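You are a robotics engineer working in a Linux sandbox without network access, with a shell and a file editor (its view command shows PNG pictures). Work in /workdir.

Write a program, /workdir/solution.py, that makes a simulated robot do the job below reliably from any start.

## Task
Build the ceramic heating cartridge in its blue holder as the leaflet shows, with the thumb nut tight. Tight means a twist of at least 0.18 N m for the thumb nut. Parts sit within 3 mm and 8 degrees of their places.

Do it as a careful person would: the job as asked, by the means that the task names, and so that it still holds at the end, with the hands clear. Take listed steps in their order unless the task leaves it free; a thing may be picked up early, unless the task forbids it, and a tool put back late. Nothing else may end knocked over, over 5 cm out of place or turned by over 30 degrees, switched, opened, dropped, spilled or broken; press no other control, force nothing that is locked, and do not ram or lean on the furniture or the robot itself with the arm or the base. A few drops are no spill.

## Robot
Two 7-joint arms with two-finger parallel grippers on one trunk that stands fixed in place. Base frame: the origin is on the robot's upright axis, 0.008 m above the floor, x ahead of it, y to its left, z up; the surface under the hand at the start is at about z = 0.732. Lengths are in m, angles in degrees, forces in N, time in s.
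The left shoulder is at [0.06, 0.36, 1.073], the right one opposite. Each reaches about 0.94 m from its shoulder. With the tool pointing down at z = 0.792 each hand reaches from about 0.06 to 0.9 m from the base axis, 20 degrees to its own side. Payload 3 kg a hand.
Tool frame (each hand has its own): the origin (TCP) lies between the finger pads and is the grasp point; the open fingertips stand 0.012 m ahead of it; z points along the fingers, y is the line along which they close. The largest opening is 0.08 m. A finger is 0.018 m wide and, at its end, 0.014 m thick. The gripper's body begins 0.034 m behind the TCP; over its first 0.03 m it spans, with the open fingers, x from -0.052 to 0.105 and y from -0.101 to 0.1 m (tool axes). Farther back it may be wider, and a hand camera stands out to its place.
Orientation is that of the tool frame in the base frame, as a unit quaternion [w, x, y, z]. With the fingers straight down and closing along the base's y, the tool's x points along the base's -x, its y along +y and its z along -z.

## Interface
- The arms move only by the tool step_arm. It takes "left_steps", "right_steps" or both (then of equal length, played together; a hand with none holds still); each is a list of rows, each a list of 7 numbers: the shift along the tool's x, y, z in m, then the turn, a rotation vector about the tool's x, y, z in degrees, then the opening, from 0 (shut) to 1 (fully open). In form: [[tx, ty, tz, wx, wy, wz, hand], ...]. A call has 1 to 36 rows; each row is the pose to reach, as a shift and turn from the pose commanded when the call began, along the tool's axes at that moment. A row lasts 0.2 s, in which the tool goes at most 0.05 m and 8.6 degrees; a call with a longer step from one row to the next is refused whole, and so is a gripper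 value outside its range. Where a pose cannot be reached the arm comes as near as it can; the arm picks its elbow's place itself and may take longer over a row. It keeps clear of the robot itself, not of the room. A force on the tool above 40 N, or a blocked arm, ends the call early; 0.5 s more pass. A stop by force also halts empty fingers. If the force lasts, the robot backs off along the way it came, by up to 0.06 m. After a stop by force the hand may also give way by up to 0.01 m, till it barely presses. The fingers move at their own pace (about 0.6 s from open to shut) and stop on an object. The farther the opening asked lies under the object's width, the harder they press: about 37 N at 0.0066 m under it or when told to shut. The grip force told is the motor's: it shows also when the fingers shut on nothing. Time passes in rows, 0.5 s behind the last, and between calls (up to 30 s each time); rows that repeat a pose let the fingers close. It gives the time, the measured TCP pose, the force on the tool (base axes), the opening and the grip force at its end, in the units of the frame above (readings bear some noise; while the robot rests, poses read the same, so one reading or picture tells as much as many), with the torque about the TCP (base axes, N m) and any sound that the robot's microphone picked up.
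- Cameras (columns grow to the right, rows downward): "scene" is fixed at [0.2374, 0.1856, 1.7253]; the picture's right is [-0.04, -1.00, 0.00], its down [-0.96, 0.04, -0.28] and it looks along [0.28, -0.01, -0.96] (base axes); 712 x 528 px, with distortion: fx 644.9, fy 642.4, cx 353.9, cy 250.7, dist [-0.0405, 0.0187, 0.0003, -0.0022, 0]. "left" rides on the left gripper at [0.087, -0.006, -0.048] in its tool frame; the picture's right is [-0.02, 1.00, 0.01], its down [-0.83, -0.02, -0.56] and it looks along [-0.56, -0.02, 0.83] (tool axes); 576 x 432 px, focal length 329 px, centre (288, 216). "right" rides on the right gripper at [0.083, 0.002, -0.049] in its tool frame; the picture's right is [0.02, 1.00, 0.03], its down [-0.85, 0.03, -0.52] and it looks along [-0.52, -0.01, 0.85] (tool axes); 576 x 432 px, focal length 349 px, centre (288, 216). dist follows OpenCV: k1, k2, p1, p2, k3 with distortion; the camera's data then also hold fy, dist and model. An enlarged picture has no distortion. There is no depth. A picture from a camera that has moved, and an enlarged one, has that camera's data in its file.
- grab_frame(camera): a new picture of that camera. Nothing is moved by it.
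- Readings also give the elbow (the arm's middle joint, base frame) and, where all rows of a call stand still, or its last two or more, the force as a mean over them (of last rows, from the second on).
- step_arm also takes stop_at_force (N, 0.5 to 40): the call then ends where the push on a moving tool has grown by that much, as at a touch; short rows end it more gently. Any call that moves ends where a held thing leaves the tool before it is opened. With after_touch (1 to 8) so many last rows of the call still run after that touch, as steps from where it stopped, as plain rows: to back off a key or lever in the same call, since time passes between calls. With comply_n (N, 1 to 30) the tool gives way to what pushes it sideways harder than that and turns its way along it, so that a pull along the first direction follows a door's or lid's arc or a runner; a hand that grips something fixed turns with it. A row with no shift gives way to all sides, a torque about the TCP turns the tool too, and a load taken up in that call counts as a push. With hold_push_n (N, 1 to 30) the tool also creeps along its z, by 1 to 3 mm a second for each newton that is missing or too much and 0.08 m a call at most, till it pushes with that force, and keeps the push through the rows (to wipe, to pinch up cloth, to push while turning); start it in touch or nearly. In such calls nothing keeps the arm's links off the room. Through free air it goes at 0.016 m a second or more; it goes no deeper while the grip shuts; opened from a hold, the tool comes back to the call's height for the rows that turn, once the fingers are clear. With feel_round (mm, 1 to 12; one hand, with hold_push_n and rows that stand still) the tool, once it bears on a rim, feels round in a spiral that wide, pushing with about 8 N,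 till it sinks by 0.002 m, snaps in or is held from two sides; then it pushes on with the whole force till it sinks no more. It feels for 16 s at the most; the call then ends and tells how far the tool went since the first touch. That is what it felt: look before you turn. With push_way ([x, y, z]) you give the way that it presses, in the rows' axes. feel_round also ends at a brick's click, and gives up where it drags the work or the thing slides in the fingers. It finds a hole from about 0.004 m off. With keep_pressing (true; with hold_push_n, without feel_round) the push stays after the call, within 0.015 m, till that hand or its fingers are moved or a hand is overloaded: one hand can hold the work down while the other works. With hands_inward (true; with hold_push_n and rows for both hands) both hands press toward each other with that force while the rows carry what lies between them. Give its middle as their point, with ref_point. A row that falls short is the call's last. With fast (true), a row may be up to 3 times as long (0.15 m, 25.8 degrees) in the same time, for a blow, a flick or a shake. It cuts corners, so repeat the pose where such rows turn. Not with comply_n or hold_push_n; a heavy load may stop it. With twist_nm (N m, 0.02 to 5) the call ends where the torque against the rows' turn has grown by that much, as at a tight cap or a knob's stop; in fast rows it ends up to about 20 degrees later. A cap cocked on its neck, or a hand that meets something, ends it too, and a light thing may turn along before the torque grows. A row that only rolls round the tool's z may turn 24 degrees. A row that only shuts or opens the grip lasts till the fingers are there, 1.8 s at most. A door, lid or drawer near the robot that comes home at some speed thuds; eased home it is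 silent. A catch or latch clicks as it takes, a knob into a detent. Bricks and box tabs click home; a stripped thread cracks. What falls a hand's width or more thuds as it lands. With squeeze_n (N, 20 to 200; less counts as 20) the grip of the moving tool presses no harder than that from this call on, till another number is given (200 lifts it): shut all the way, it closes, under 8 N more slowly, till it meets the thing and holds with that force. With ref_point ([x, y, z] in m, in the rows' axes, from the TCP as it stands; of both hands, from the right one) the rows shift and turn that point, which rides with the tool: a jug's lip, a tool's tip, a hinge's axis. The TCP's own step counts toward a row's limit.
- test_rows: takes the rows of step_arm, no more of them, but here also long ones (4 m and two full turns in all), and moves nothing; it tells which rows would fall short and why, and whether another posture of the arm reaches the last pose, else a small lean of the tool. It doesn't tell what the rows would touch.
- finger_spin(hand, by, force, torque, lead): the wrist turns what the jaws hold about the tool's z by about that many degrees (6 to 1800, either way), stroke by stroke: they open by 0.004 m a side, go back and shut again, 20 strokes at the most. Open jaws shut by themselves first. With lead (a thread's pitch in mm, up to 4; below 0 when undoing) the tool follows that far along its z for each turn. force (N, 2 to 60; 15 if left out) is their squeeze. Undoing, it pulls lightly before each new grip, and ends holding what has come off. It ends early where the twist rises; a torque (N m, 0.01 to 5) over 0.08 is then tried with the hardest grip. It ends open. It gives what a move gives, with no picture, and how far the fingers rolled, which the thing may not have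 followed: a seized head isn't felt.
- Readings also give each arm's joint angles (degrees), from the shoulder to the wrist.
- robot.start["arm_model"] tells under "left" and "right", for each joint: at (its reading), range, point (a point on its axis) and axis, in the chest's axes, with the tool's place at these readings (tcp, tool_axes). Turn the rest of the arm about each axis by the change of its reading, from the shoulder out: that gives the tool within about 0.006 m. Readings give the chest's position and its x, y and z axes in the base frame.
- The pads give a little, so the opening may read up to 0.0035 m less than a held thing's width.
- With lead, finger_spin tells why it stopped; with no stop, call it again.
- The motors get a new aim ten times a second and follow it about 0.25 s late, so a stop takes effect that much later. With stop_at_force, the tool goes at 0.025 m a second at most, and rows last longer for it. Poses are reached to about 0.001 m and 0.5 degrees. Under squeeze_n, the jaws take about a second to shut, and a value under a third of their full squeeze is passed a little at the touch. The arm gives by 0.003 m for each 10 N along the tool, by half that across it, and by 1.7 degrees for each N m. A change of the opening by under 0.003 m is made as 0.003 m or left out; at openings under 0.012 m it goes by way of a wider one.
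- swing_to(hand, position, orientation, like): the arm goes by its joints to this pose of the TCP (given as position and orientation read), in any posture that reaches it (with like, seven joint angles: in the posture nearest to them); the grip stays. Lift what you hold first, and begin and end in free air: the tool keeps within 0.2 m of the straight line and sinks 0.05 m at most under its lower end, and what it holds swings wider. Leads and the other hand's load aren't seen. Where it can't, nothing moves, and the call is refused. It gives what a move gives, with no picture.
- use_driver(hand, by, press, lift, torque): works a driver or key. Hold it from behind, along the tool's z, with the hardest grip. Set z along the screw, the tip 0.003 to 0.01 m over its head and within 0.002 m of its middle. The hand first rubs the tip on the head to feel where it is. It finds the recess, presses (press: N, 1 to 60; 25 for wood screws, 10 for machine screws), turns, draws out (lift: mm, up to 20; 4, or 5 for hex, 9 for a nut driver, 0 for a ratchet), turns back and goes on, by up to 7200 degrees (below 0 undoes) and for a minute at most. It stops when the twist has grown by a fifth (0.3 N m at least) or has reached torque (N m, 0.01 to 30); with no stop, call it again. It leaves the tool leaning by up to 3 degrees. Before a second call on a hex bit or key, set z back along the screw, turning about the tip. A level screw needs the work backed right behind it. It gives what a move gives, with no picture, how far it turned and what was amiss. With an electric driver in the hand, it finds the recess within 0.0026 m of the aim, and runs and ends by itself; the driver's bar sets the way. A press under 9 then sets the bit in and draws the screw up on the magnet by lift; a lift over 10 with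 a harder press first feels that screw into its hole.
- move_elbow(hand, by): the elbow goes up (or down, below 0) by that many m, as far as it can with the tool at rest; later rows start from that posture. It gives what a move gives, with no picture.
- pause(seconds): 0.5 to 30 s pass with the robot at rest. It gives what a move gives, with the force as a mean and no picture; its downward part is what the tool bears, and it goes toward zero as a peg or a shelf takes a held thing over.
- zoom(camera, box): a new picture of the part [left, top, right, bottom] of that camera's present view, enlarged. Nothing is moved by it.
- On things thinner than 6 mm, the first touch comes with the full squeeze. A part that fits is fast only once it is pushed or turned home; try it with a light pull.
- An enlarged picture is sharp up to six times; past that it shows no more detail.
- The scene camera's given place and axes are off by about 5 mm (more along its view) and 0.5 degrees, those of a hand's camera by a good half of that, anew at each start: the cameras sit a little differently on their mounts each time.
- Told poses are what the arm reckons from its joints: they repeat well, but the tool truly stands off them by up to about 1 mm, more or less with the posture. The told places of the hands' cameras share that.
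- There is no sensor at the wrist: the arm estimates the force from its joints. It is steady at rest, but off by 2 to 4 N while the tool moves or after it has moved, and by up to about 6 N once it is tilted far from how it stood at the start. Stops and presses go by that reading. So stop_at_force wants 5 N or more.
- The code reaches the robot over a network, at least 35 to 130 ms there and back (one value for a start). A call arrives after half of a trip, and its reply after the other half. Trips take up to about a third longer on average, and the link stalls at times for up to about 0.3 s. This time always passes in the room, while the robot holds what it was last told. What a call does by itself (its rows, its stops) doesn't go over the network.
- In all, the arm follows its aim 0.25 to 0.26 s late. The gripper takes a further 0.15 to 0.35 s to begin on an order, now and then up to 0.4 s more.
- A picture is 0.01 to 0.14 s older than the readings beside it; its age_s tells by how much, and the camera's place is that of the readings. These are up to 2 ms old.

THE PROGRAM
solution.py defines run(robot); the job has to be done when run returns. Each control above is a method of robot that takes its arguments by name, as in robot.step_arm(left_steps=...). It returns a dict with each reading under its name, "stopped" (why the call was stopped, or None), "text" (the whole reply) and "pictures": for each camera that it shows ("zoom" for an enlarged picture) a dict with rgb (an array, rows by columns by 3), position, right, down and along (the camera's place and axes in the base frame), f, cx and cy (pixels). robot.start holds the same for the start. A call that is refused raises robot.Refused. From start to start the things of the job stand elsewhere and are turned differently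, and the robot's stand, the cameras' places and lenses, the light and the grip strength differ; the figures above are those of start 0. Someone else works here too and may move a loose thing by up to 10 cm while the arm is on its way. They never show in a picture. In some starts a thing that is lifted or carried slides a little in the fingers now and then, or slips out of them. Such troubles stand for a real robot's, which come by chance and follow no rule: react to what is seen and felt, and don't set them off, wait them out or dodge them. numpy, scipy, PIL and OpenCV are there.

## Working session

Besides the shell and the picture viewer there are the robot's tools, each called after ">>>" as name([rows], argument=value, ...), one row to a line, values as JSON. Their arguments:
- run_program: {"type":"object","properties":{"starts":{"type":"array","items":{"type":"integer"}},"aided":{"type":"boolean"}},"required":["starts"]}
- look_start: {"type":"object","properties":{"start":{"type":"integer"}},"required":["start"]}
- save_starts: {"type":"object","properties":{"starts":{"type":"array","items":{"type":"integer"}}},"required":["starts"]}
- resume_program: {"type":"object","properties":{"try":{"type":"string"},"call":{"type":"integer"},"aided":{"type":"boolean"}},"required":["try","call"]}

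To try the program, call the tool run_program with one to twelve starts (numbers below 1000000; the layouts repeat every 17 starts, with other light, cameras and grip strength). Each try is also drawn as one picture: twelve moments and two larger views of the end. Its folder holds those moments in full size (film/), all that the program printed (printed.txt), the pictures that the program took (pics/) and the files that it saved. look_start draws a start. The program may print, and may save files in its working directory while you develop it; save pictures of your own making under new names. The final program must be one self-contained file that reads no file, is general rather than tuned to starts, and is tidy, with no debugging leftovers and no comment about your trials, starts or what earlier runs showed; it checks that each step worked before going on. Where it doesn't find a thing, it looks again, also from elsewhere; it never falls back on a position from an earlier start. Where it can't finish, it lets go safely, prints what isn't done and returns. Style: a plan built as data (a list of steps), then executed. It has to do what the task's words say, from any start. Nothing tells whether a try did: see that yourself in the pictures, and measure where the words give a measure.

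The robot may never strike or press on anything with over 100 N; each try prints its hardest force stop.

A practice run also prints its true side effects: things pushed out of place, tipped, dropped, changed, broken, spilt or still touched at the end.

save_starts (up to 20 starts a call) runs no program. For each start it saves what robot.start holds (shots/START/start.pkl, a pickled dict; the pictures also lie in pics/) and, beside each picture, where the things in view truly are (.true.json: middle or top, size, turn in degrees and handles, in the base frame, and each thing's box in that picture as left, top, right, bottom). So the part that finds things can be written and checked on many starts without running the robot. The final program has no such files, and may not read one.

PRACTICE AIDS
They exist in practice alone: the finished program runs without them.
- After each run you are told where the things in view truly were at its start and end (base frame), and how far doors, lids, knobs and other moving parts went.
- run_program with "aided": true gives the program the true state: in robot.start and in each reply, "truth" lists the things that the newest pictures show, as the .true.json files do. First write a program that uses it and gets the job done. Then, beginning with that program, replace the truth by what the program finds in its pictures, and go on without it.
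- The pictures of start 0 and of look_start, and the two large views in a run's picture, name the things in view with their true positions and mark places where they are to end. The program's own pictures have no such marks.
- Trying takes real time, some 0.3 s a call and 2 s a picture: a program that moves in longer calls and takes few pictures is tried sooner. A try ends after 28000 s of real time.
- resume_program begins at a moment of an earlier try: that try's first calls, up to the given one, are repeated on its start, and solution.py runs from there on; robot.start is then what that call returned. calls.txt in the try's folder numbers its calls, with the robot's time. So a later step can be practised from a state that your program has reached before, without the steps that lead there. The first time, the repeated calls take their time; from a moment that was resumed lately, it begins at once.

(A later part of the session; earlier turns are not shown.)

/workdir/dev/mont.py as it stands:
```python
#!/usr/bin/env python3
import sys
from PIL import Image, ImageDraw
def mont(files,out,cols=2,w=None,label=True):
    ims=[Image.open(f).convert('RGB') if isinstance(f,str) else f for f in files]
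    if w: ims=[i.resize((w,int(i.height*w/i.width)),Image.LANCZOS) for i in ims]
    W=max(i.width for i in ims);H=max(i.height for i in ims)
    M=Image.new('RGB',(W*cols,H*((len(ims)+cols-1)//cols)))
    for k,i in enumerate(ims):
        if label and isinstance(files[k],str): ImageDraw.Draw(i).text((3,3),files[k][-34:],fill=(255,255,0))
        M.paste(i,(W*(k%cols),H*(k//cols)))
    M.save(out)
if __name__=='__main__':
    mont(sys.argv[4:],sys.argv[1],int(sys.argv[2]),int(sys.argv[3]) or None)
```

View /tmp/a.png

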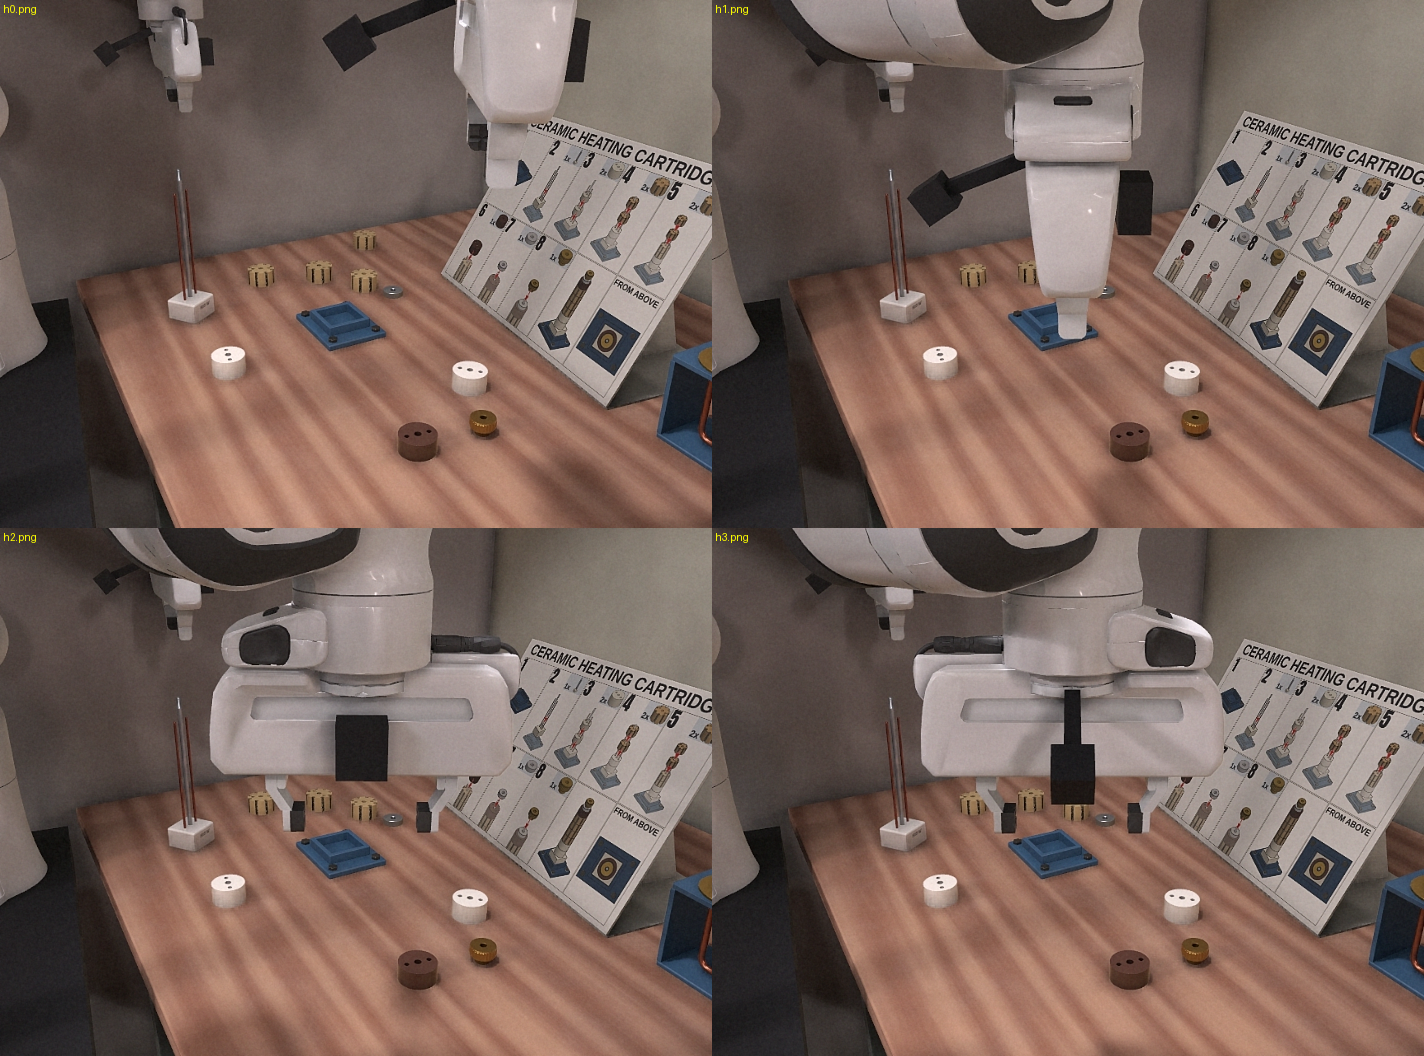

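View /tmp/b.png

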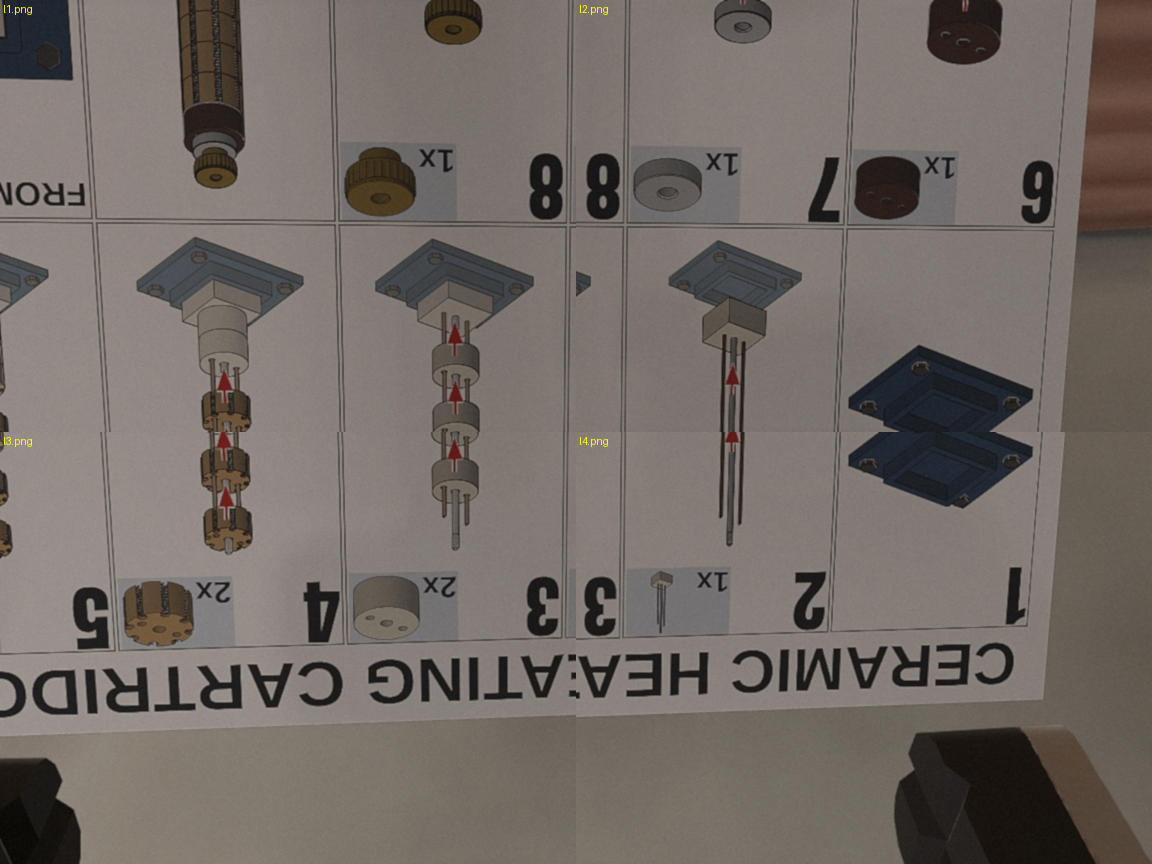

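```bash
cd /workdir && cat > dev/lib0.py <<'EOF'
import numpy as np, time, cv2, json
from PIL import Image
from scipy.spatial.transform import Rotation as Rot
D=np.diag([-1.,1,-1])
def ori(yaw,tilt=0): return Rot.from_euler('z',yaw,degrees=True).as_matrix()@Rot.from_euler('y',tilt,degrees=True).as_matrix()@D
class B:
    def __init__(s,robot):
        s.r=robot; s.S=dict(robot.start); s.o={h:min(1,s.S[h+'_width']/0.08) for h in('left','right')}
    def pose(s,h):
        q=s.S[h+'_orientation']; return np.array(s.S[h+'_position']),Rot.from_quat([q[1],q[2],q[3],q[0]]).as_matrix()
    def move(s,h,p=None,R=None,o=None,step=0.04,hold=0,v=True,**kw):
        p0,R0=s.pose(h)
        p=p0 if p is None else np.array(p,float); R=R0 if R is None else R
        if o is not None: s.o[h]=o
        d=R0.T@(p-p0); w=Rot.from_matrix(R0.T@R).as_rotvec(degrees=True)
        n=min(36-hold,int(max(np.linalg.norm(d)/step,np.linalg.norm(w)/8))+1)
        rows=[[*(d*k/n),*(w*k/n),s.o[h]] for k in list(range(1,n+1))+[n]*hold]
        r=s.r.step_arm(**{h+'_steps':[[float(x) for x in a] for a in rows]},**kw)
        s.S.update(r); p1,R1=s.pose(h)
        if v: print(h,'t',r['time_s'],'to',p.round(4),'err mm',((p1-p)*1e3).round(1),'deg',Rot.from_matrix(R1@R.T).as_rotvec(degrees=True).round(2),'F',r[h+'_force'],'w',r[h+'_width'],r[h+'_finger_force'],r['stopped'],s.extra(r))
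        return r
    def extra(s,r):
        return [l for l in r['text'].split('\n') if not l.startswith(('left_','right_','time_s','chest','left joints','right joints'))]
    def save(s,name,p):
        Image.fromarray(p['rgb']).save(name+'.png')
        json.dump({k:(v.tolist() if hasattr(v,'tolist') else v) for k,v in p.items() if k!='rgb'}|{'S':{k:v for k,v in s.S.items() if k.startswith(('left_','right_'))}},open(name+'.json','w'))
    def grab(s,cam,name=None):
        p=s.r.grab_frame(camera=cam)['pictures'][cam]
        if name: s.save(name,p)
        return p
    def campose(s,cam):
        p=s.r.start['pictures'][cam] if cam in s.r.start['pictures'] else None
        if cam=='scene': return p['position'],np.c_[p['right'],p['down'],p['along']],p
        if not hasattr(s,'mount'): s.mount={}
        if cam not in s.mount:
            p=s.grab(cam); t,R=s.pose(cam)
            s.mount[cam]=(R.T@(p['position']-t),R.T@np.c_[p['right'],p['down'],p['along']],p)
        t,R=s.pose(cam); m=s.mount[cam]
        return t+R@m[0],R@m[1],m[2]
    def zoom(s,cam,X,half,name=None):
        c,A,p=s.campose(cam); x=A.T@(np.array(X)-c); u=p['f']*x[:2]/x[2]+[p['cx'],p['cy']]; h=p['f']*half/x[2]
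        H,W=p['rgb'].shape[:2]
        box=[max(0,u[0]-h*4/3),max(0,u[1]-h),min(W,u[0]+h*4/3),min(H,u[1]+h)]
        p=s.r.zoom(camera=cam,box=[int(round(b)) for b in box])['pictures']['zoom']
        if name: s.save(name,p)
        return p
    def aim(s,h,X,dist,R):
        s.campose(h); m=s.mount[h]
        return s.move(h,np.array(X)-R@(m[0]+m[1][:,2]*dist),R)
EOF
cat dev/lib0.py - > solution.py <<'EOF'
def run(robot):
    b=B(robot); L='left'
    b.move('right',[0.35,-0.35,1.1],ori(0))
    b.move(L,[0.45,0.2,1.1],ori(0))
    for name,X in [('holder',[0.54,0.208,0.745]),('white',[0.455,0.036,0.754]),('brown',[0.417,0.139,0.75]),('wound',[0.594,0.135,0.754]),('nut',[0.679,0.159,0.75])]:
        half=0.06 if name=='holder' else 0.03
        for k,(yaw,tilt) in enumerate([(0,0),(-45,34),(-90,0),(45,0)]):
            if name=='nut' and k==1: tilt=10
            b.aim(L,X,0.19,ori(yaw,tilt)); b.zoom(L,X,half,f'{name}{k}')
    p=np.array([0.54,0.208,1.0]); R=ori(0)
    b.move(L,p,R); b.move(L,p,R); b.move(L,p,R);b.move(L,p,R)
    for d in ([.0005,0,0],[.0005,0,0],[-.0005,0,0],[0,.0005,0],[0,-.001,0],[0,0,-.01],[0,0,-.02],[0,0,-.03],[0,0,.06]):
        p=p+d; b.move(L,p,R,step=0.005)
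    for k in range(3):
        b.S.update(robot.pause(seconds=0.5)); print(b.S['left_position'],b.S['left_orientation'],b.S['left_mean force'])
    b.move(L,[0.5,0.374,1.0],ori(0))
    for k,(yaw,tilt) in enumerate([(0,0),(-45,0),(-90,0),(45,0)]):
        b.move(L,[0.581,0.374,0.965],ori(yaw,tilt)); b.grab(L,f'headall{k}'); b.zoom(L,[0.581,0.374,0.92],0.025,f'tip{k}');b.zoom(L,[0.581,0.374,0.75],0.045,f'block{k}')
    R='right'
    for k,(yaw,tilt) in enumerate([(0,0),(45,0),(-30,0)]):
        X=[0.763,-0.013,0.74]
        b.aim(R,X,0.27,ori(yaw,tilt)); b.zoom(R,X,0.03,f'washer{k}')
EOF
```

```text
(no output)
```

>>> run_program(starts=[0], aided=true)

```text
start 0: the program ran to its end; ended at 97 s after 83 calls; force stops 0; side effects: none; picture: runs/005_start0/film.png
truly, at the start (base frame, m): terminal head middle [0.581, 0.374, 0.832], turned 145.0 degrees; white spacer middle [0.455, 0.036, 0.743], turned -6.0 degrees; white spacer middle [0.549, -0.019, 0.743], turned -20.0 degrees; wound segment middle [0.642, 0.276, 0.743], turned -119.0 degrees; wound segment middle [0.456, 0.297, 0.743], turned -61.0 degrees; wound segment middle [0.594, 0.135, 0.743], turned -146.0 degrees; wound segment middle [0.675, 0.063, 0.743], turned 99.0 degrees; brown end piece middle [0.417, 0.139, 0.741], turned 7.0 degrees; thick washer middle [0.763, -0.013, 0.736], turned 139.0 degrees; thumb nut middle [0.679, 0.159, 0.741], turned 83.0 degrees
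truly, at the end (base frame, m): terminal head middle [0.581, 0.374, 0.832], turned 145.0 degrees; white spacer middle [0.455, 0.036, 0.743], turned -6.0 degrees; white spacer middle [0.549, -0.019, 0.743], turned -20.0 degrees; wound segment middle [0.642, 0.276, 0.743], turned -119.0 degrees; wound segment middle [0.456, 0.297, 0.743], turned -61.0 degrees; wound segment middle [0.594, 0.135, 0.743], turned -146.0 degrees; wound segment middle [0.675, 0.063, 0.743], turned 99.0 degrees; brown end piece middle [0.417, 0.139, 0.741], turned 7.0 degrees; thick washer middle [0.763, -0.013, 0.736], turned 139.0 degrees; thumb nut middle [0.679, 0.159, 0.741], turned 83.0 degrees; copper short element middle [0.776, -0.207, 0.798], turned -88.0 degrees; cartridge leaflet middle [0.851, 0.294, 0.868], turned -84.0 degrees; round cover middle [0.694, -0.411, 0.898], turned -88.0 degrees; small boiler middle [0.705, -0.41, 0.808], turned -88.0 degrees
11 -0.23 -0.34] F [-0.4, 0.4, -1.4] w 0.0801 0.0 None []
left t 60.7 to [0.54  0.208 1.   ] err mm [0.1 0.4 0.1] deg [0.34 0.   0.  ] F [-1.2, -0.7, -2.2] w 0.0801 0.1 None []
left t 61.4 to [0.5405 0.208  1.    ] err mm [-0.5 -0.7 -0.1] deg [-0.23  0.11  0.  ] F [-1.0, -1.3, -1.3] w 0.0801 0.1 None []
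left t 62.2 to [0.541 0.208 1.   ] err mm [0.4 0.6 0.2] deg [0.34 0.   0.  ] F [0.2, -0.8, -0.7] w 0.0801 0.1 None []
left t 62.9 to [0.5405 0.208  1.    ] err mm [ 0.1  0.4 -0.1] deg [-0.23  0.    0.  ] F [1.2, -0.3, -1.3] w 0.0801 0.1 None []
left t 63.7 to [0.5405 0.2085 1.    ] err mm [ 0.1 -0.1 -0.1] deg [-0.23  0.    0.  ] F [1.2, -0.3, -1.3] w 0.0801 0.1 None []
left t 64.4 to [0.5405 0.2075 1.    ] err mm [ 0.  -0.2  0.1] deg [0.34 0.   0.  ] F [1.0, 0.4, -1.5] w 0.0801 0.1 None []
left t 65.5 to [0.5405 0.2075 0.99  ] err mm [ 0.  -0.4 -0.1] deg [-0.23  0.11  0.  ] F [-0.7, -0.2, -0.3] w 0.0801 0.1 None []
left t 66.9 to [0.5405 0.2075 0.97  ] err mm [-0.2  0.5 -0.3] deg [-0.23  0.11  0.  ] F [2.3, 0.3, -1.1] w 0.0801 0.0 None []
left t 68.7 to [0.5405 0.2075 0.94  ] err mm [0.3 0.1 0.6] deg [ 0.11 -0.23  0.11] F [-0.5, 0.3, 0.6] w 0.0801 0.1 None []
left t 71.7 to [0.5405 0.2075 1.    ] err mm [-0.5 -0.5 -0.5] deg [ 0.11 -0.23  0.11] F [0.4, 2.0, -1.6] w 0.0801 0.0 None []
[0.5399, 0.2069, 0.9996] [0.002, -0.001, 1.0, 0.001] [0.23, 1.94, -1.63]
[0.5399, 0.207, 0.9995] [0.002, -0.001, 1.0, 0.001] [0.23, 1.96, -1.63]
[0.5399, 0.207, 0.9996] [0.002, -0.001, 1.0, 0.001] [0.23, 1.94, -1.68]
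left t 76.4 to [0.5   0.374 1.   ] err mm [0.8 0.3 1.2] deg [0.11 0.23 0.  ] F [1.4, -0.7, -1.7] w 0.0801 0.0 None []
left t 77.5 to [0.581 0.374 0.965] err mm [ 0.4 -0.1 -0.9] deg [0.23 0.46 0.  ] F [0.3, -0.9, -1.3] w 0.0801 0.1 None []
left t 79.8 to [0.581 0.374 0.965] err mm [-0.4 -0.1  0.3] deg [-0.13 -0.32 -0.13] F [0.4, -1.6, 0.2] w 0.0801 0.1 None []
left t 82.0 to [0.581 0.374 0.965] err mm [-0.4  0.4  0.2] deg [-0.32 -0.16 -0.  ] F [1.1, -0.9, 0.3] w 0.0801 0.0 None []
left t 86.5 to [0.581 0.374 0.965] err mm [ 0.1 -1.1 -0.4] deg [0.17 0.19 0.03] F [-1.1, 0.4, -1.4] w 0.0801 0.0 None []
right t 91.2 to [ 0.707  -0.0135  0.9208] err mm [ 0.5 -0.9 -0.2] deg [0. 0. 0.] F [-0.6, 0.7, -0.6] w 0.0801 0.0 None []
right t 94.0 to [ 0.7237 -0.0529  0.9208] err mm [-0.3  0.8 -0.3] deg [-0.11 -0.04  0.03] F [-0.3, 1.0, 1.8] w 0.0801 0.0 None []
right t 96.7 to [0.7143 0.0146 0.9208] err mm [0.3 0.3 0.5] deg [ 0.    0.   -0.13] F [1.3, 2.4, 0.6] w 0.0801 0.1 None []
```

```bash
cd /workdir/runs/005_start0; head -27 printed.txt | cut -c1-130; ../../dev/mont.py /tmp/a.png 4 480 holder[0-3].png white[01].png brown[01].png wound[01].png nut[02].png washer[01].png tip[01].png block[012].png headall1.png
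```

```text
right t 2.3 to [ 0.35 -0.35  1.1 ] err mm [ 0.1 -0.4  0.1] deg [0.11 0.   0.  ] F [-1.6, 0.0, 1.0] w 0.0801 0.0 None []
left t 4.1 to [0.45 0.2  1.1 ] err mm [-0.8 -0.2  0.2] deg [0.23 0.   0.  ] F [-0.2, -1.9, -0.8] w 0.0801 0.1 None []
left t 6.1 to [0.5205 0.2171 0.8521] err mm [ 0.9  0.  -0.1] deg [ 0.    0.11 -0.11] F [0.0, -2.2, -0.9] w 0.0801 0.0 None []
left t 8.2 to [0.5773 0.1835 0.8447] err mm [ 0.2 -0.   0.8] deg [-0.17  0.04  0.17] F [1.2, -0.4, -2.3] w 0.0801 0.0 None []
left t 10.3 to [0.5491 0.2275 0.8521] err mm [ 0.2 -0.1 -0.3] deg [ 0.   -0.32 -0.08] F [0.9, -2.3, -0.8] w 0.0801 0.1 None []
left t 14.6 to [0.5198 0.2006 0.8521] err mm [-0.3  0.2 -0.5] deg [-0.19  0.17  0.18] F [0.9, -0.7, -1.5] w 0.0801 0.1 None []
left t 16.6 to [0.4355 0.0451 0.8611] err mm [-0.6  0.2 -0.2] deg [ 0.46 -0.23 -0.34] F [2.2, 0.1, -0.9] w 0.0801 0.1 None []
left t 18.8 to [0.4923 0.0115 0.8537] err mm [ 0.4  0.6 -0.6] deg [-0.27  0.08  0.21] F [-0.4, 1.3, -2.9] w 0.0801 0.0 None []
left t 21.0 to [0.4641 0.0555 0.8611] err mm [-0.6 -0.   1. ] deg [ 0.08 -0.08 -0.  ] F [0.0, 0.1, -0.2] w 0.0801 0.0 None []
left t 25.1 to [0.4348 0.0286 0.8611] err mm [ 0.1  0.1 -0. ] deg [-0.28  0.38  0.18] F [0.7, -0.9, 0.3] w 0.0801 0.1 None []
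left t 27.1 to [0.3975 0.1481 0.8571] err mm [ 0.9 -0.2  0.1] deg [ 0.   -0.11 -0.11] F [0.7, -2.0, -1.1] w 0.0801 0.1 None []
left t 29.2 to [0.4543 0.1145 0.8497] err mm [-0.4  0.6 -0.3] deg [ 0.09 -0.19  0.07] F [0.1, 0.9, -3.0] w 0.0801 0.0 None []
left t 31.5 to [0.4261 0.1585 0.8571] err mm [-0.2 -0.8  0.1] deg [-0.08  0.24 -0.  ] F [0.0, 0.1, 0.8] w 0.0801 0.1 None []
left t 35.6 to [0.3968 0.1316 0.8571] err mm [ 0.3 -0.   0.5] deg [ 0.04 -0.11  0.03] F [0.1, 1.5, -0.3] w 0.0801 0.0 None []
left t 37.6 to [0.5745 0.1441 0.8611] err mm [-0.1 -0.6 -0.4] deg [ 0.23  0.11 -0.34] F [-0.5, 0.6, -0.9] w 0.0801 0.0 None []
left t 39.8 to [0.6313 0.1105 0.8537] err mm [0.6 0.4 1.2] deg [-0.11 -0.1   0.13] F [-0.5, 0.0, -1.5] w 0.0801 0.0 None []
left t 42.2 to [0.6031 0.1545 0.8611] err mm [-0.7 -0.1 -0.1] deg [-0.08 -0.24  0.16] F [-2.4, -1.2, 1.1] w 0.0801 0.0 None []
left t 46.4 to [0.5738 0.1276 0.8611] err mm [ 0.5  0.3 -1.2] deg [0.06 0.15 0.18] F [0.1, 0.6, -0.4] w 0.0801 0.1 None []
left t 48.3 to [0.6595 0.1681 0.8571] err mm [-0.1  0.   0.6] deg [ 0.    0.34 -0.23] F [0.3, -0.5, -1.5] w 0.0801 0.1 None []
left t 50.2 to [0.685  0.1659 0.8589] err mm [ 0.3 -0.4 -0.6] deg [-0.19  0.03 -0.34] F [0.6, 1.0, -1.2] w 0.0801 0.1 None []
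left t 52.2 to [0.6881 0.1785 0.8571] err mm [-0.2 -1.   0.5] deg [ 0.32 -0.16 -0.  ] F [0.2, -0.6, -1.1] w 0.0801 0.0 None []
left t 56.5 to [0.6588 0.1516 0.8571] err mm [0.2 0.4 0.6] deg [-0.12 -0.3   0.39] F [1.1, 0.1, -1.5] w 0.0801 0.1 None []
left t 58.4 to [0.54  0.208 1.   ] err mm [ 0.5  0.8 -0.7] deg [-0.11  0.11  0.  ] F [-0.4, -0.6, -2.2] w 0.0801 0.1 None []
left t 59.2 to [0.54  0.208 1.   ] err mm [-0.4 -0.3  0.7] deg [0.   0.23 0.23] F [-0.8, 0.4, -1.6] w 0.0801 0.0 None []
left t 59.9 to [0.54  0.208 1.   ] err mm [ 0.6 -0.2 -0.2] deg [-0.11 -0.23 -0.34] F [-0.4, 0.4, -1.4] w 0.0801 0.0 None []
left t 60.7 to [0.54  0.208 1.   ] err mm [0.1 0.4 0.1] deg [0.34 0.   0.  ] F [-1.2, -0.7, -2.2] w 0.0801 0.1 None []
left t 61.4 to [0.5405 0.208  1.    ] err mm [-0.5 -0.7 -0.1] deg [-0.23  0.11  0.  ] F [-1.0, -1.3, -1.3] w 0.0801 0.1 None []
```

View /tmp/a.png

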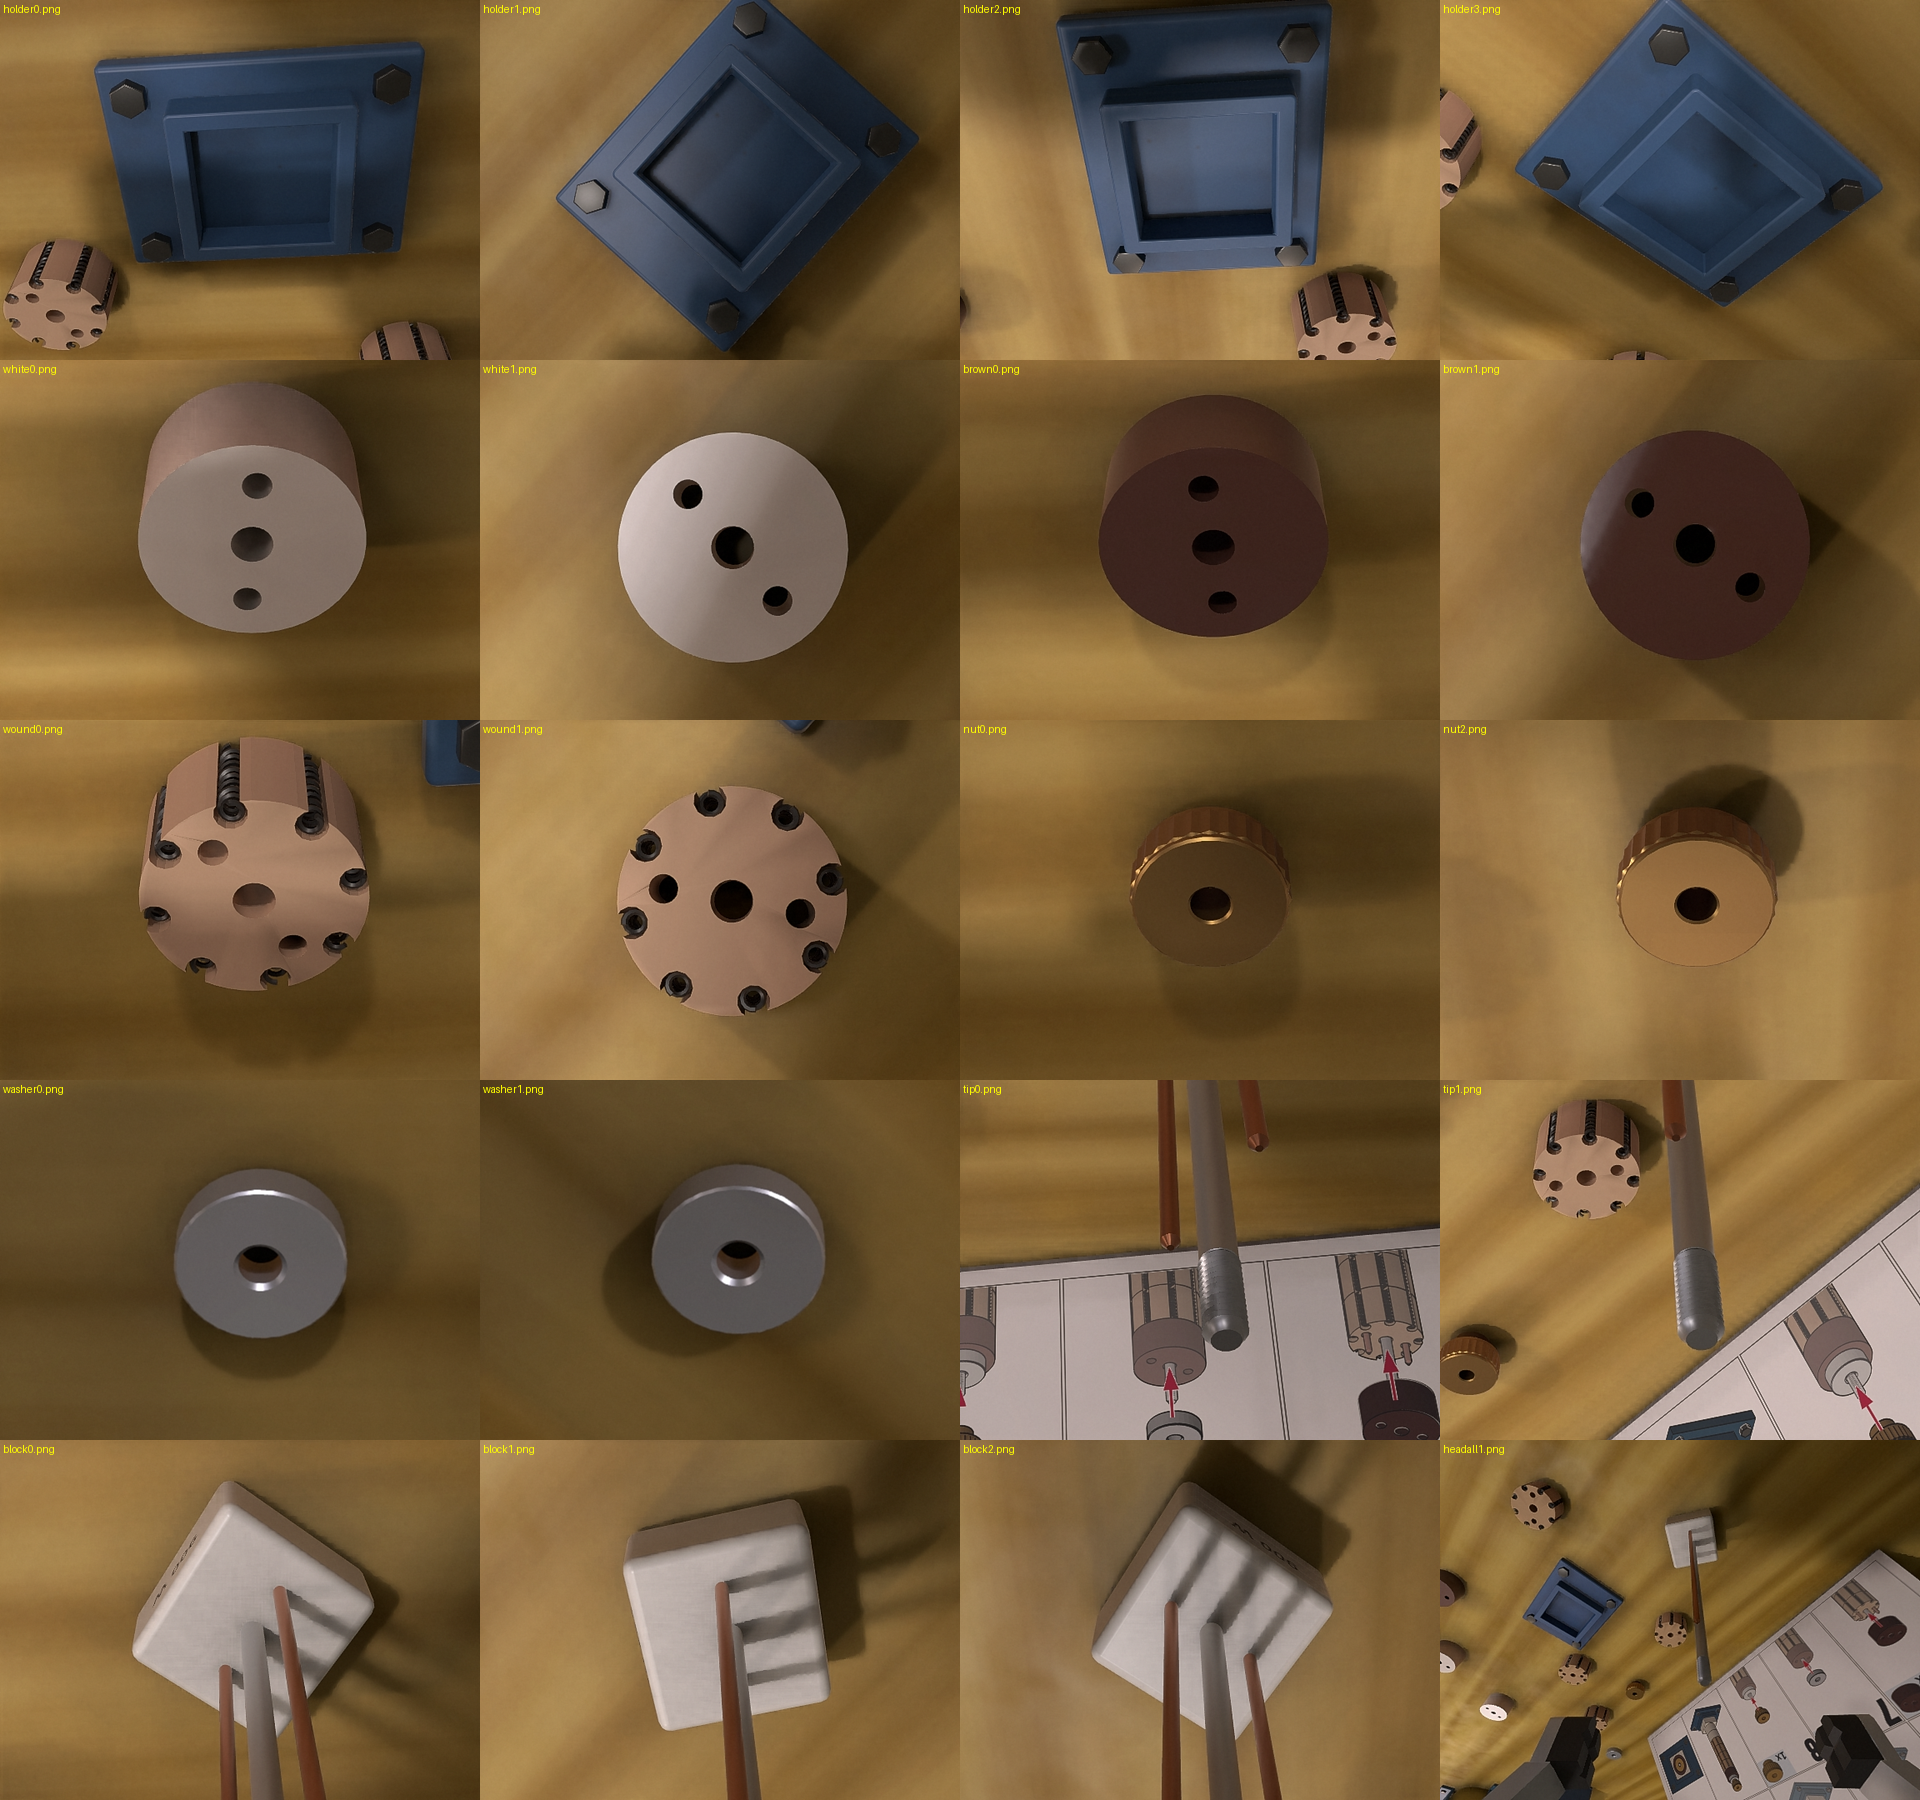

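```bash
cd /workdir && cat > dev/v0.py <<'EOF'
import numpy as np, cv2, json
from PIL import Image
from scipy.spatial.transform import Rotation as Rot
from scipy.optimize import least_squares
UP=np.array([0,0,1.])
def rv(w): return Rot.from_rotvec(w).as_matrix()
class View:
    def __init__(s,p):
        s.rgb=p['rgb']; s.c0=np.array(p['position'],float)*1e3
        A=np.c_[p['right'],p['down'],p['along']]; u,_,vt=np.linalg.svd(A); s.A0=u@vt
        s.f=p['f']; s.pp=np.array([p['cx'],p['cy']])-0.5; s.mount(np.zeros(6))
        s.img=cv2.GaussianBlur(np.log(s.rgb.astype(np.float32)+25),(0,0),1.0)
    def mount(s,m): s.c=s.c0+s.A0@m[:3]; s.A=s.A0@rv(m[3:]/100)
    def proj(s,X):
        x=(X-s.c)@s.A; return s.f*x[...,:2]/x[...,2:]+s.pp
    def ray(s,u): 
        d=s.A@np.r_[(np.array(u)-s.pp)/s.f,1]; return d/np.linalg.norm(d)
    def samp(s,u):
        u=u.astype(np.float32); return cv2.remap(s.img,u[...,0],u[...,1],cv2.INTER_LINEAR,borderMode=cv2.BORDER_REPLICATE)
def load(n):
    p=json.load(open(n+'.json')); p['rgb']=np.array(Image.open(n+'.png').convert('RGB')); v=View(p); v.p=p; return v
def ring(c,r,n=40,a=None):
    a=np.arange(n)*2*np.pi/n if a is None else a
    return np.array(c)+r*np.c_[np.cos(a),np.sin(a),0*a],np.c_[-np.sin(a),np.cos(a),0*a]
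def edges(v,P,T,reach):
    u=v.proj(P); t=v.proj(P+0.1*T)-u; t/=np.linalg.norm(t,axis=1)[:,None]; n=np.c_[t[:,1],-t[:,0]]
    px=reach*v.f/np.linalg.norm(P.mean(0)-v.c); k=np.arange(-int(px)-2,int(px)+3)
    prof=sum(v.samp(u[:,None]+n[:,None]*k[None,:,None]+t[:,None]*o) for o in(-1.5,0,1.5))/3
    g=np.linalg.norm(prof[:,2:]-prof[:,:-2],axis=2); k=k[1:-1]
    i=1+np.argmax((np.minimum(g,.25)+.1*g)[:,1:-1]*(g[:,1:-1]>=g[:,2:])*(g[:,1:-1]>=g[:,:-2])*np.exp(-.5*(k[1:-1]/px)**2),1); r=np.arange(len(P))
    a,b,c=g[r,i-1],g[r,i],g[r,i+1]; off=k[i]+np.clip(.5*(a-c)/np.minimum(a-2*b+c,-1e-6),-1,1)
    return u+n*off[:,None],n,np.clip((b-.02)/.08,0,1)
EOF
cat > dev/m1.py <<'EOF'
import sys; sys.path.insert(0,'/workdir/dev')
from v0 import *
d='/workdir/runs/005_start0/'
names={'white':[455,36,754,-6],'brown':[417,139,750,7],'wound':[594,135,754,-146]}
V={n:[load(d+f'{n}{k}') for k in range(4)] for n in names}
def model(x,dim,n):
    R,rc,rs,e=dim; a=np.radians(x[3]); o=np.array([np.cos(a),np.sin(a),0])*e
    ang=a+np.radians(np.array([k*45+j for k in range(8) for j in (-12,-8,-4,0,4,8,12)]))
    L=[ring(x[:3],R,a=ang),ring(x[:3],rc,24),ring(x[:3]+o,rs,20),ring(x[:3]-o,rs,20)]
    return np.vstack([l[0] for l in L]),np.vstack([l[1] for l in L])
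dim=np.array([18.75,3.45,2.35,11.3]); obs=[]
for n in names:
    for v in V[n]:
        x=np.array(names[n],float)
        best=max(((edges(v,*model(x+[a,b,0,0],dim,n),.4)[2].mean(),a,b) for a in range(-7,8) for b in range(-7,8)))
        x[:2]+=best[1:]; dd=dim.copy()
        for reach in(1.2,.6,.3,.3):
            q,nn,w=edges(v,*model(x,dd,n),reach)
            r=least_squares(lambda y:w*((v.proj(model(y[:4],np.r_[dd[0],y[4:]],n)[0])-q)*nn).sum(1),np.r_[x,dd[1:]],loss='cauchy',f_scale=.5)
            x=r.x[:4]; dd[1:]=r.x[4:]
        print(n,x.round(2),dd.round(3),np.median(abs(r.fun)).round(2)); obs.append((n,v,q,nn,w))
def res(y):
    out=[]
    for n,v,q,nn,w in obs:
        v.mount(y[:6]); i=list(names).index(n)
        out.append(w*((v.proj(model(y[10+4*i:14+4*i],y[6:10],n)[0])-q)*nn).sum(1))
    return np.concatenate(out)
r=least_squares(res,np.r_[np.zeros(6),dim,np.ravel(list(names.values()))]); y=r.x
print(y[:6].round(2),y[6:10].round(3),y[10:].reshape(-1,4).round(2),np.std(r.fun))
np.save('/tmp/m.npy',y[:6])
for n,v,q,nn,w in obs:
    i=list(names).index(n)
    r=least_squares(lambda x:w*((v.proj(model(x,y[6:10],n)[0])-q)*nn).sum(1),y[10+4*i:14+4*i],loss='cauchy',f_scale=.5)
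    print(n,(r.x-y[10+4*i:14+4*i]).round(2))
EOF
python3 dev/m1.py
```

```text
white [452.9   37.56 757.71  -5.62] [18.75   3.468  2.383 11.332] 0.07
white [456.95  36.66 758.08  -5.61] [18.75   3.453  2.369 11.371] 0.08
white [456.85  37.5  757.96  -5.57] [18.75   3.457  2.376 11.341] 0.05
white [452.05  35.86 757.78  -5.7 ] [18.75   3.464  2.384 11.335] 0.06
brown [415.44 141.55 753.47   6.87] [18.75   3.468  2.38  11.359] 0.08
brown [419.43 140.31 753.97   6.87] [18.75   3.199  2.395 11.379] 0.13
brown [419.2  140.8  753.65   6.81] [18.75   3.446  2.358 11.355] 0.06
brown [414.49 139.61 753.58   6.72] [18.75   3.463  2.384 11.336] 0.1
wound [ 591.62  137.64  757.32 -146.11] [18.75   3.484  2.4   11.359] 0.08
wound [ 595.4   136.31  757.7  -146.15] [18.75   3.436  2.367 11.379] 0.08
wound [ 595.46  136.79  757.58 -146.13] [18.75   3.472  2.384 11.348] 0.06
wound [ 590.4   135.75  757.86 -146.14] [18.75   3.48   2.394 11.349] 0.08
[ -3.3   -1.14 -35.12  -0.05   0.31  -0.35] [22.741  4.159  2.885 13.772] [[ 454.75   35.43  753.59   -5.36]
 [ 417.18  139.32  749.31    7.05]
 [ 593.04  135.42  753.72 -145.92]] 0.7233238624428968
white [-0.1  -0.28  0.03  0.01]
white [ 0.03  0.14  0.26 -0.05]
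white [-0.1   0.16  0.1   0.03]
white [ 0.1   0.04  0.08 -0.06]
brown [-0.15  0.1  -0.02  0.08]
brown [ 0.19 -0.04  0.32  0.01]
brown [-0.08 -0.01  0.17 -0.  ]
brown [ 0.02 -0.02  0.03 -0.06]
wound [ 0.16  0.12 -0.4   0.05]
wound [-0.07 -0.04 -0.59 -0.03]
wound [ 0.14 -0.24 -0.22  0.06]
wound [-0.1  -0.12  0.28  0.04]
```

```bash
cd /workdir && sed -i 's/    return np.concatenate(out)/    return np.concatenate(out+[[(y[6]-18.75)*1e4]])/' dev/m1.py && python3 dev/m1.py | tail -15 | head -3; python3 - <<'EOF'
import json,glob,numpy as np
rows={}
for i in range(17):
    T={}
    for j in (i,i+17):
      for c in ('scene','left','right'):
        for t in json.load(open(f'/workdir/shots/{j}/pics/000_{c}.true.json'))['things']: T[t['name']]=t['size']
    H=T['terminal head'][2]*1e3
    for n in ['terminal head','white spacer','wound segment','brown end piece','thick washer','thumb nut']:
        for k in range(3): rows.setdefault((n,k),[]).append(((T[n][k]*1e3-.5)/(H+.5),(T[n][k]*1e3+.5)/(H-.5)))
for k,v in rows.items():
    v=np.array(v)*203.5; print(k,v[:,0].max().round(2),v[:,1].min().round(2))
EOF
cat > dev/m2.py <<'EOF'
import sys; sys.path.insert(0,'/workdir/dev')
from v0 import *
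d='/workdir/runs/005_start0/'; m=np.load('/tmp/m.npy')
def ortho(v,o,ex,ey,w,h,k):
    X,Y=np.meshgrid((np.arange(int(w*k))-w*k/2)/k,(np.arange(int(h*k))-h*k/2)/k)
    u=v.proj(np.array(o)+X[...,None]*ex+Y[...,None]*ey).astype(np.float32)
    im=cv2.remap(v.rgb,u[...,0],u[...,1],cv2.INTER_CUBIC); im=np.clip(im*1.4,0,255).astype(np.uint8)
    for a in range(-100,101,5):
        for b in range(-100,101,5):
            cv2.circle(im,(int(w*k/2+a*k),int(h*k/2+b*k)),2 if a%10==0 and b%10==0 else 1,(255,0,0) if a==0 or b==0 else (0,255,0),-1)
    return im
if __name__=='__main__':
    s=18.75/19
    ims=[]
    for k in range(4):
        v=load(d+f'tip{k}'); v.mount(m); a=np.radians(145); ex=np.array([np.cos(a),np.sin(a),0])
        if k==1: ex=v.A[:,0]*[1,1,0]
        ims.append(ortho(v,[580.5,374.3,913],ex*s,-UP*s,40,60,11))
    A=np.hstack(ims); ims=[]
    for n,o in[('nut0',[678.5,159.2,740]),('nut2',[678.5,159.2,740]),('white0',[454.75,35.4,743]),('brown0',[417.2,139.3,743])]:
        v=load(d+n); v.mount(m); ims.append(ortho(v,o,v.A[:,0]*s,-v.A[:,1]*s,40,50,11))
    Image.fromarray(np.vstack([A,np.hstack(ims)])).save('/tmp/a.png')
EOF
python3 dev/m2.py
```

```text
[-0.03 -0.9   4.27 -0.02 -1.13  2.16] [18.75   3.432  2.38  11.356] [[ 454.71   35.53  753.58   -6.99]
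 [ 417.11  139.26  749.68    5.45]
 [ 593.17  135.37  753.73 -147.55]] 0.809609293542404
('terminal head', 0) 44.65 45.05
('terminal head', 1) 44.65 45.05
('terminal head', 2) 202.56 204.44
('white spacer', 0) 37.87 38.06
('white spacer', 1) 37.87 38.06
('white spacer', 2) 22.27 22.49
('wound segment', 0) 37.87 38.06
('wound segment', 1) 37.87 38.06
('wound segment', 2) 22.27 22.49
('brown end piece', 0) 37.87 38.06
('brown end piece', 1) 37.87 38.06
('brown end piece', 2) 18.23 18.41
('thick washer', 0) 28.34 28.61
('thick washer', 1) 26.96 27.17
('thick washer', 2) 8.1 8.26
('thumb nut', 0) 26.41 26.68
('thumb nut', 1) 25.02 25.25
('thumb nut', 2) 18.23 18.41
```

View /tmp/a.png

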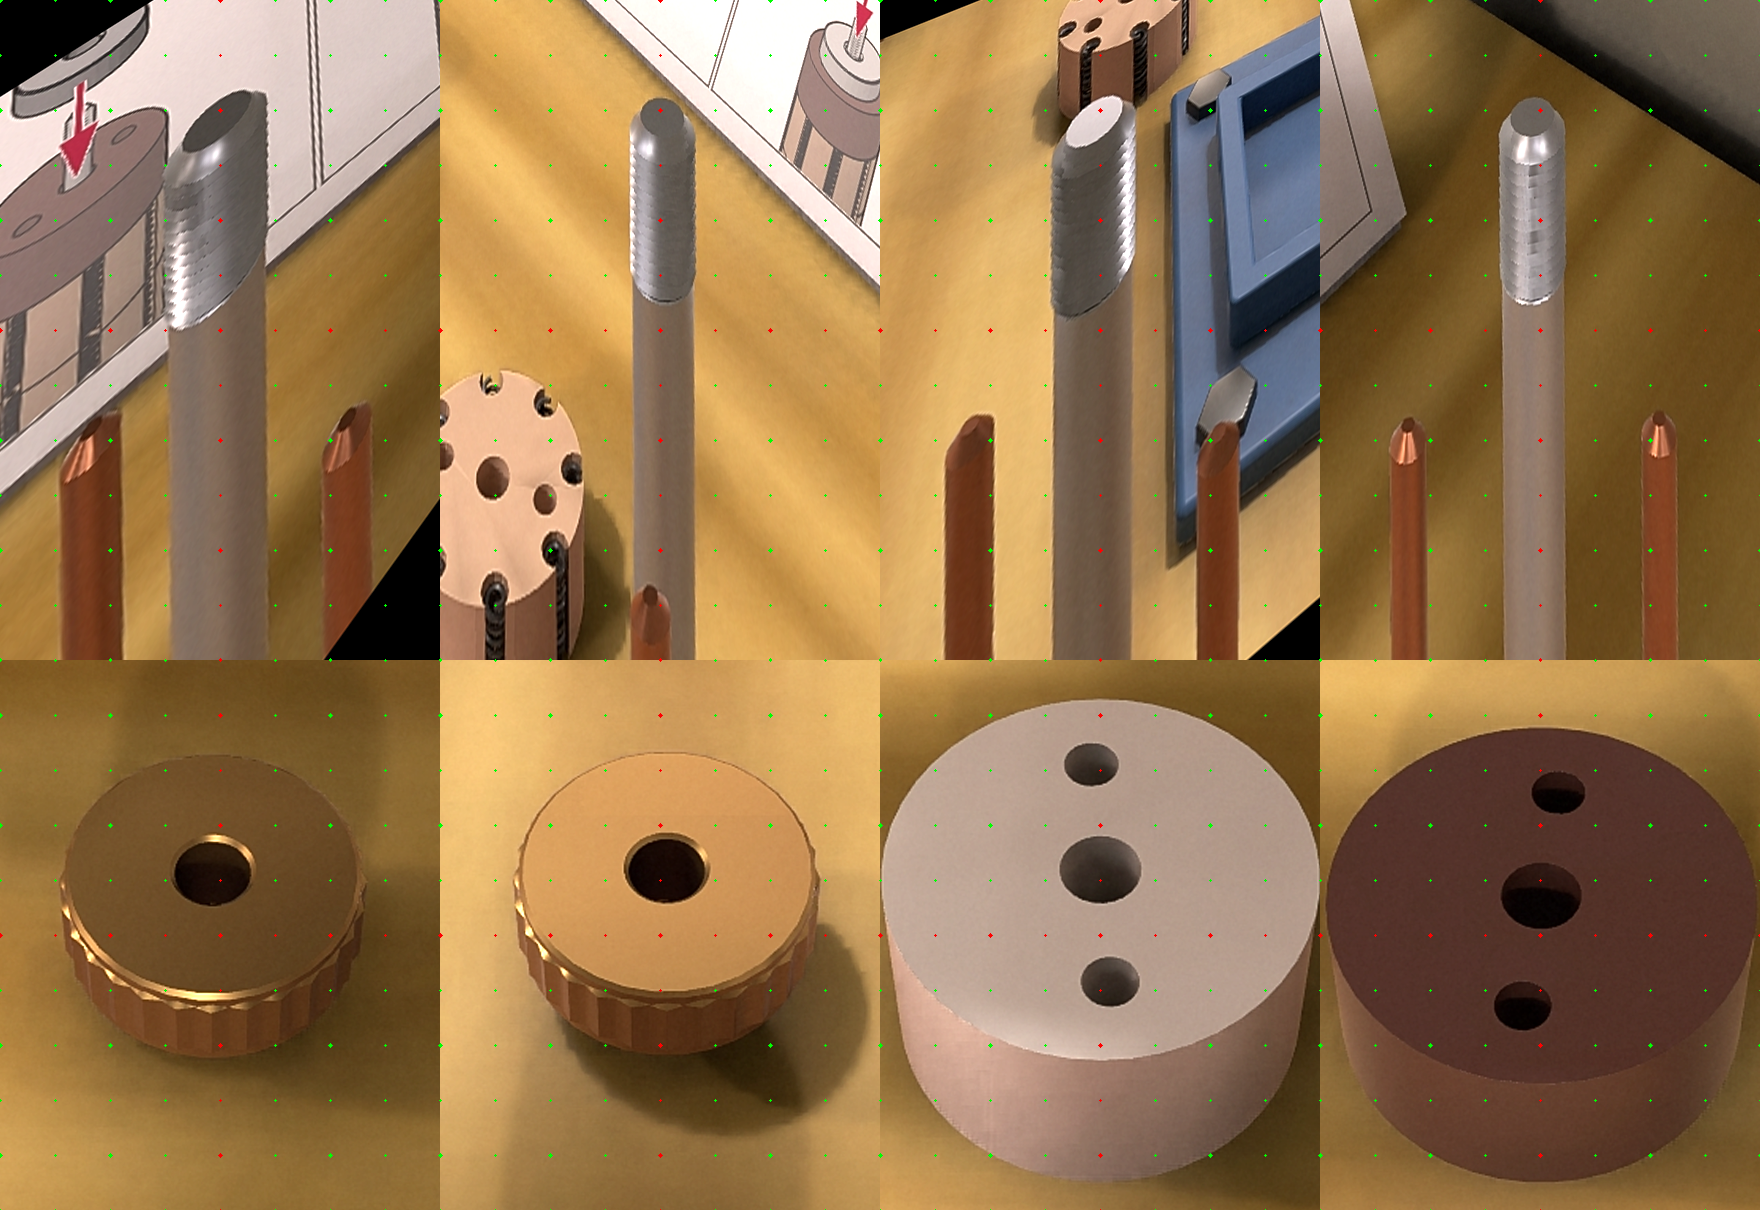

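```bash
cd /workdir && sed -i 's/\[(y\[6\]-18.75)\*1e4\]/[(y[6]-19.1)*1e4,(y[13]+6+y[17]-7+y[21]+146)*1e2]/' dev/m1.py && python3 dev/m1.py | tail -15 | head -3; cat > dev/m3.py <<'EOF'
from m2 import *
s=1.005
ims=[]
a=np.radians(91.0); ex=np.array([np.cos(a),np.sin(a),0]); ey=np.cross(UP,ex)
for k,z in[(0,749.6),(2,749.6),(1,749.6),(0,737.6),(2,737.6),(1,737.6)]:
    v=load(d+f'holder{k}'); v.mount(m)
    ims.append(ortho(v,[537,213,z],ex*s,-ey*s,100,90,6))
A=np.vstack([np.hstack(ims[:3]),np.hstack(ims[3:])]); ims=[]
a=np.radians(145); ex=np.array([np.cos(a),np.sin(a),0]); ey=np.cross(UP,ex)
for k in (1,2,3):
    v=load(d+f'block{k}'); v.mount(m)
    ims.append(ortho(v,[580.5,374.3,759.6],ex*s,-ey*s,75,70,8))
Image.fromarray(np.vstack([A,np.hstack(ims)])).save('/tmp/a.png')
EOF
cd dev && python3 m3.py
```

```text
[-2.42 -0.88  0.83 -0.01  0.12  0.09] [19.1    3.495  2.424 11.568] [[ 454.73   35.53  753.57   -5.63]
 [ 417.11  139.27  749.63    6.81]
 [ 593.16  135.36  753.72 -146.19]] 0.7979272516365139
```

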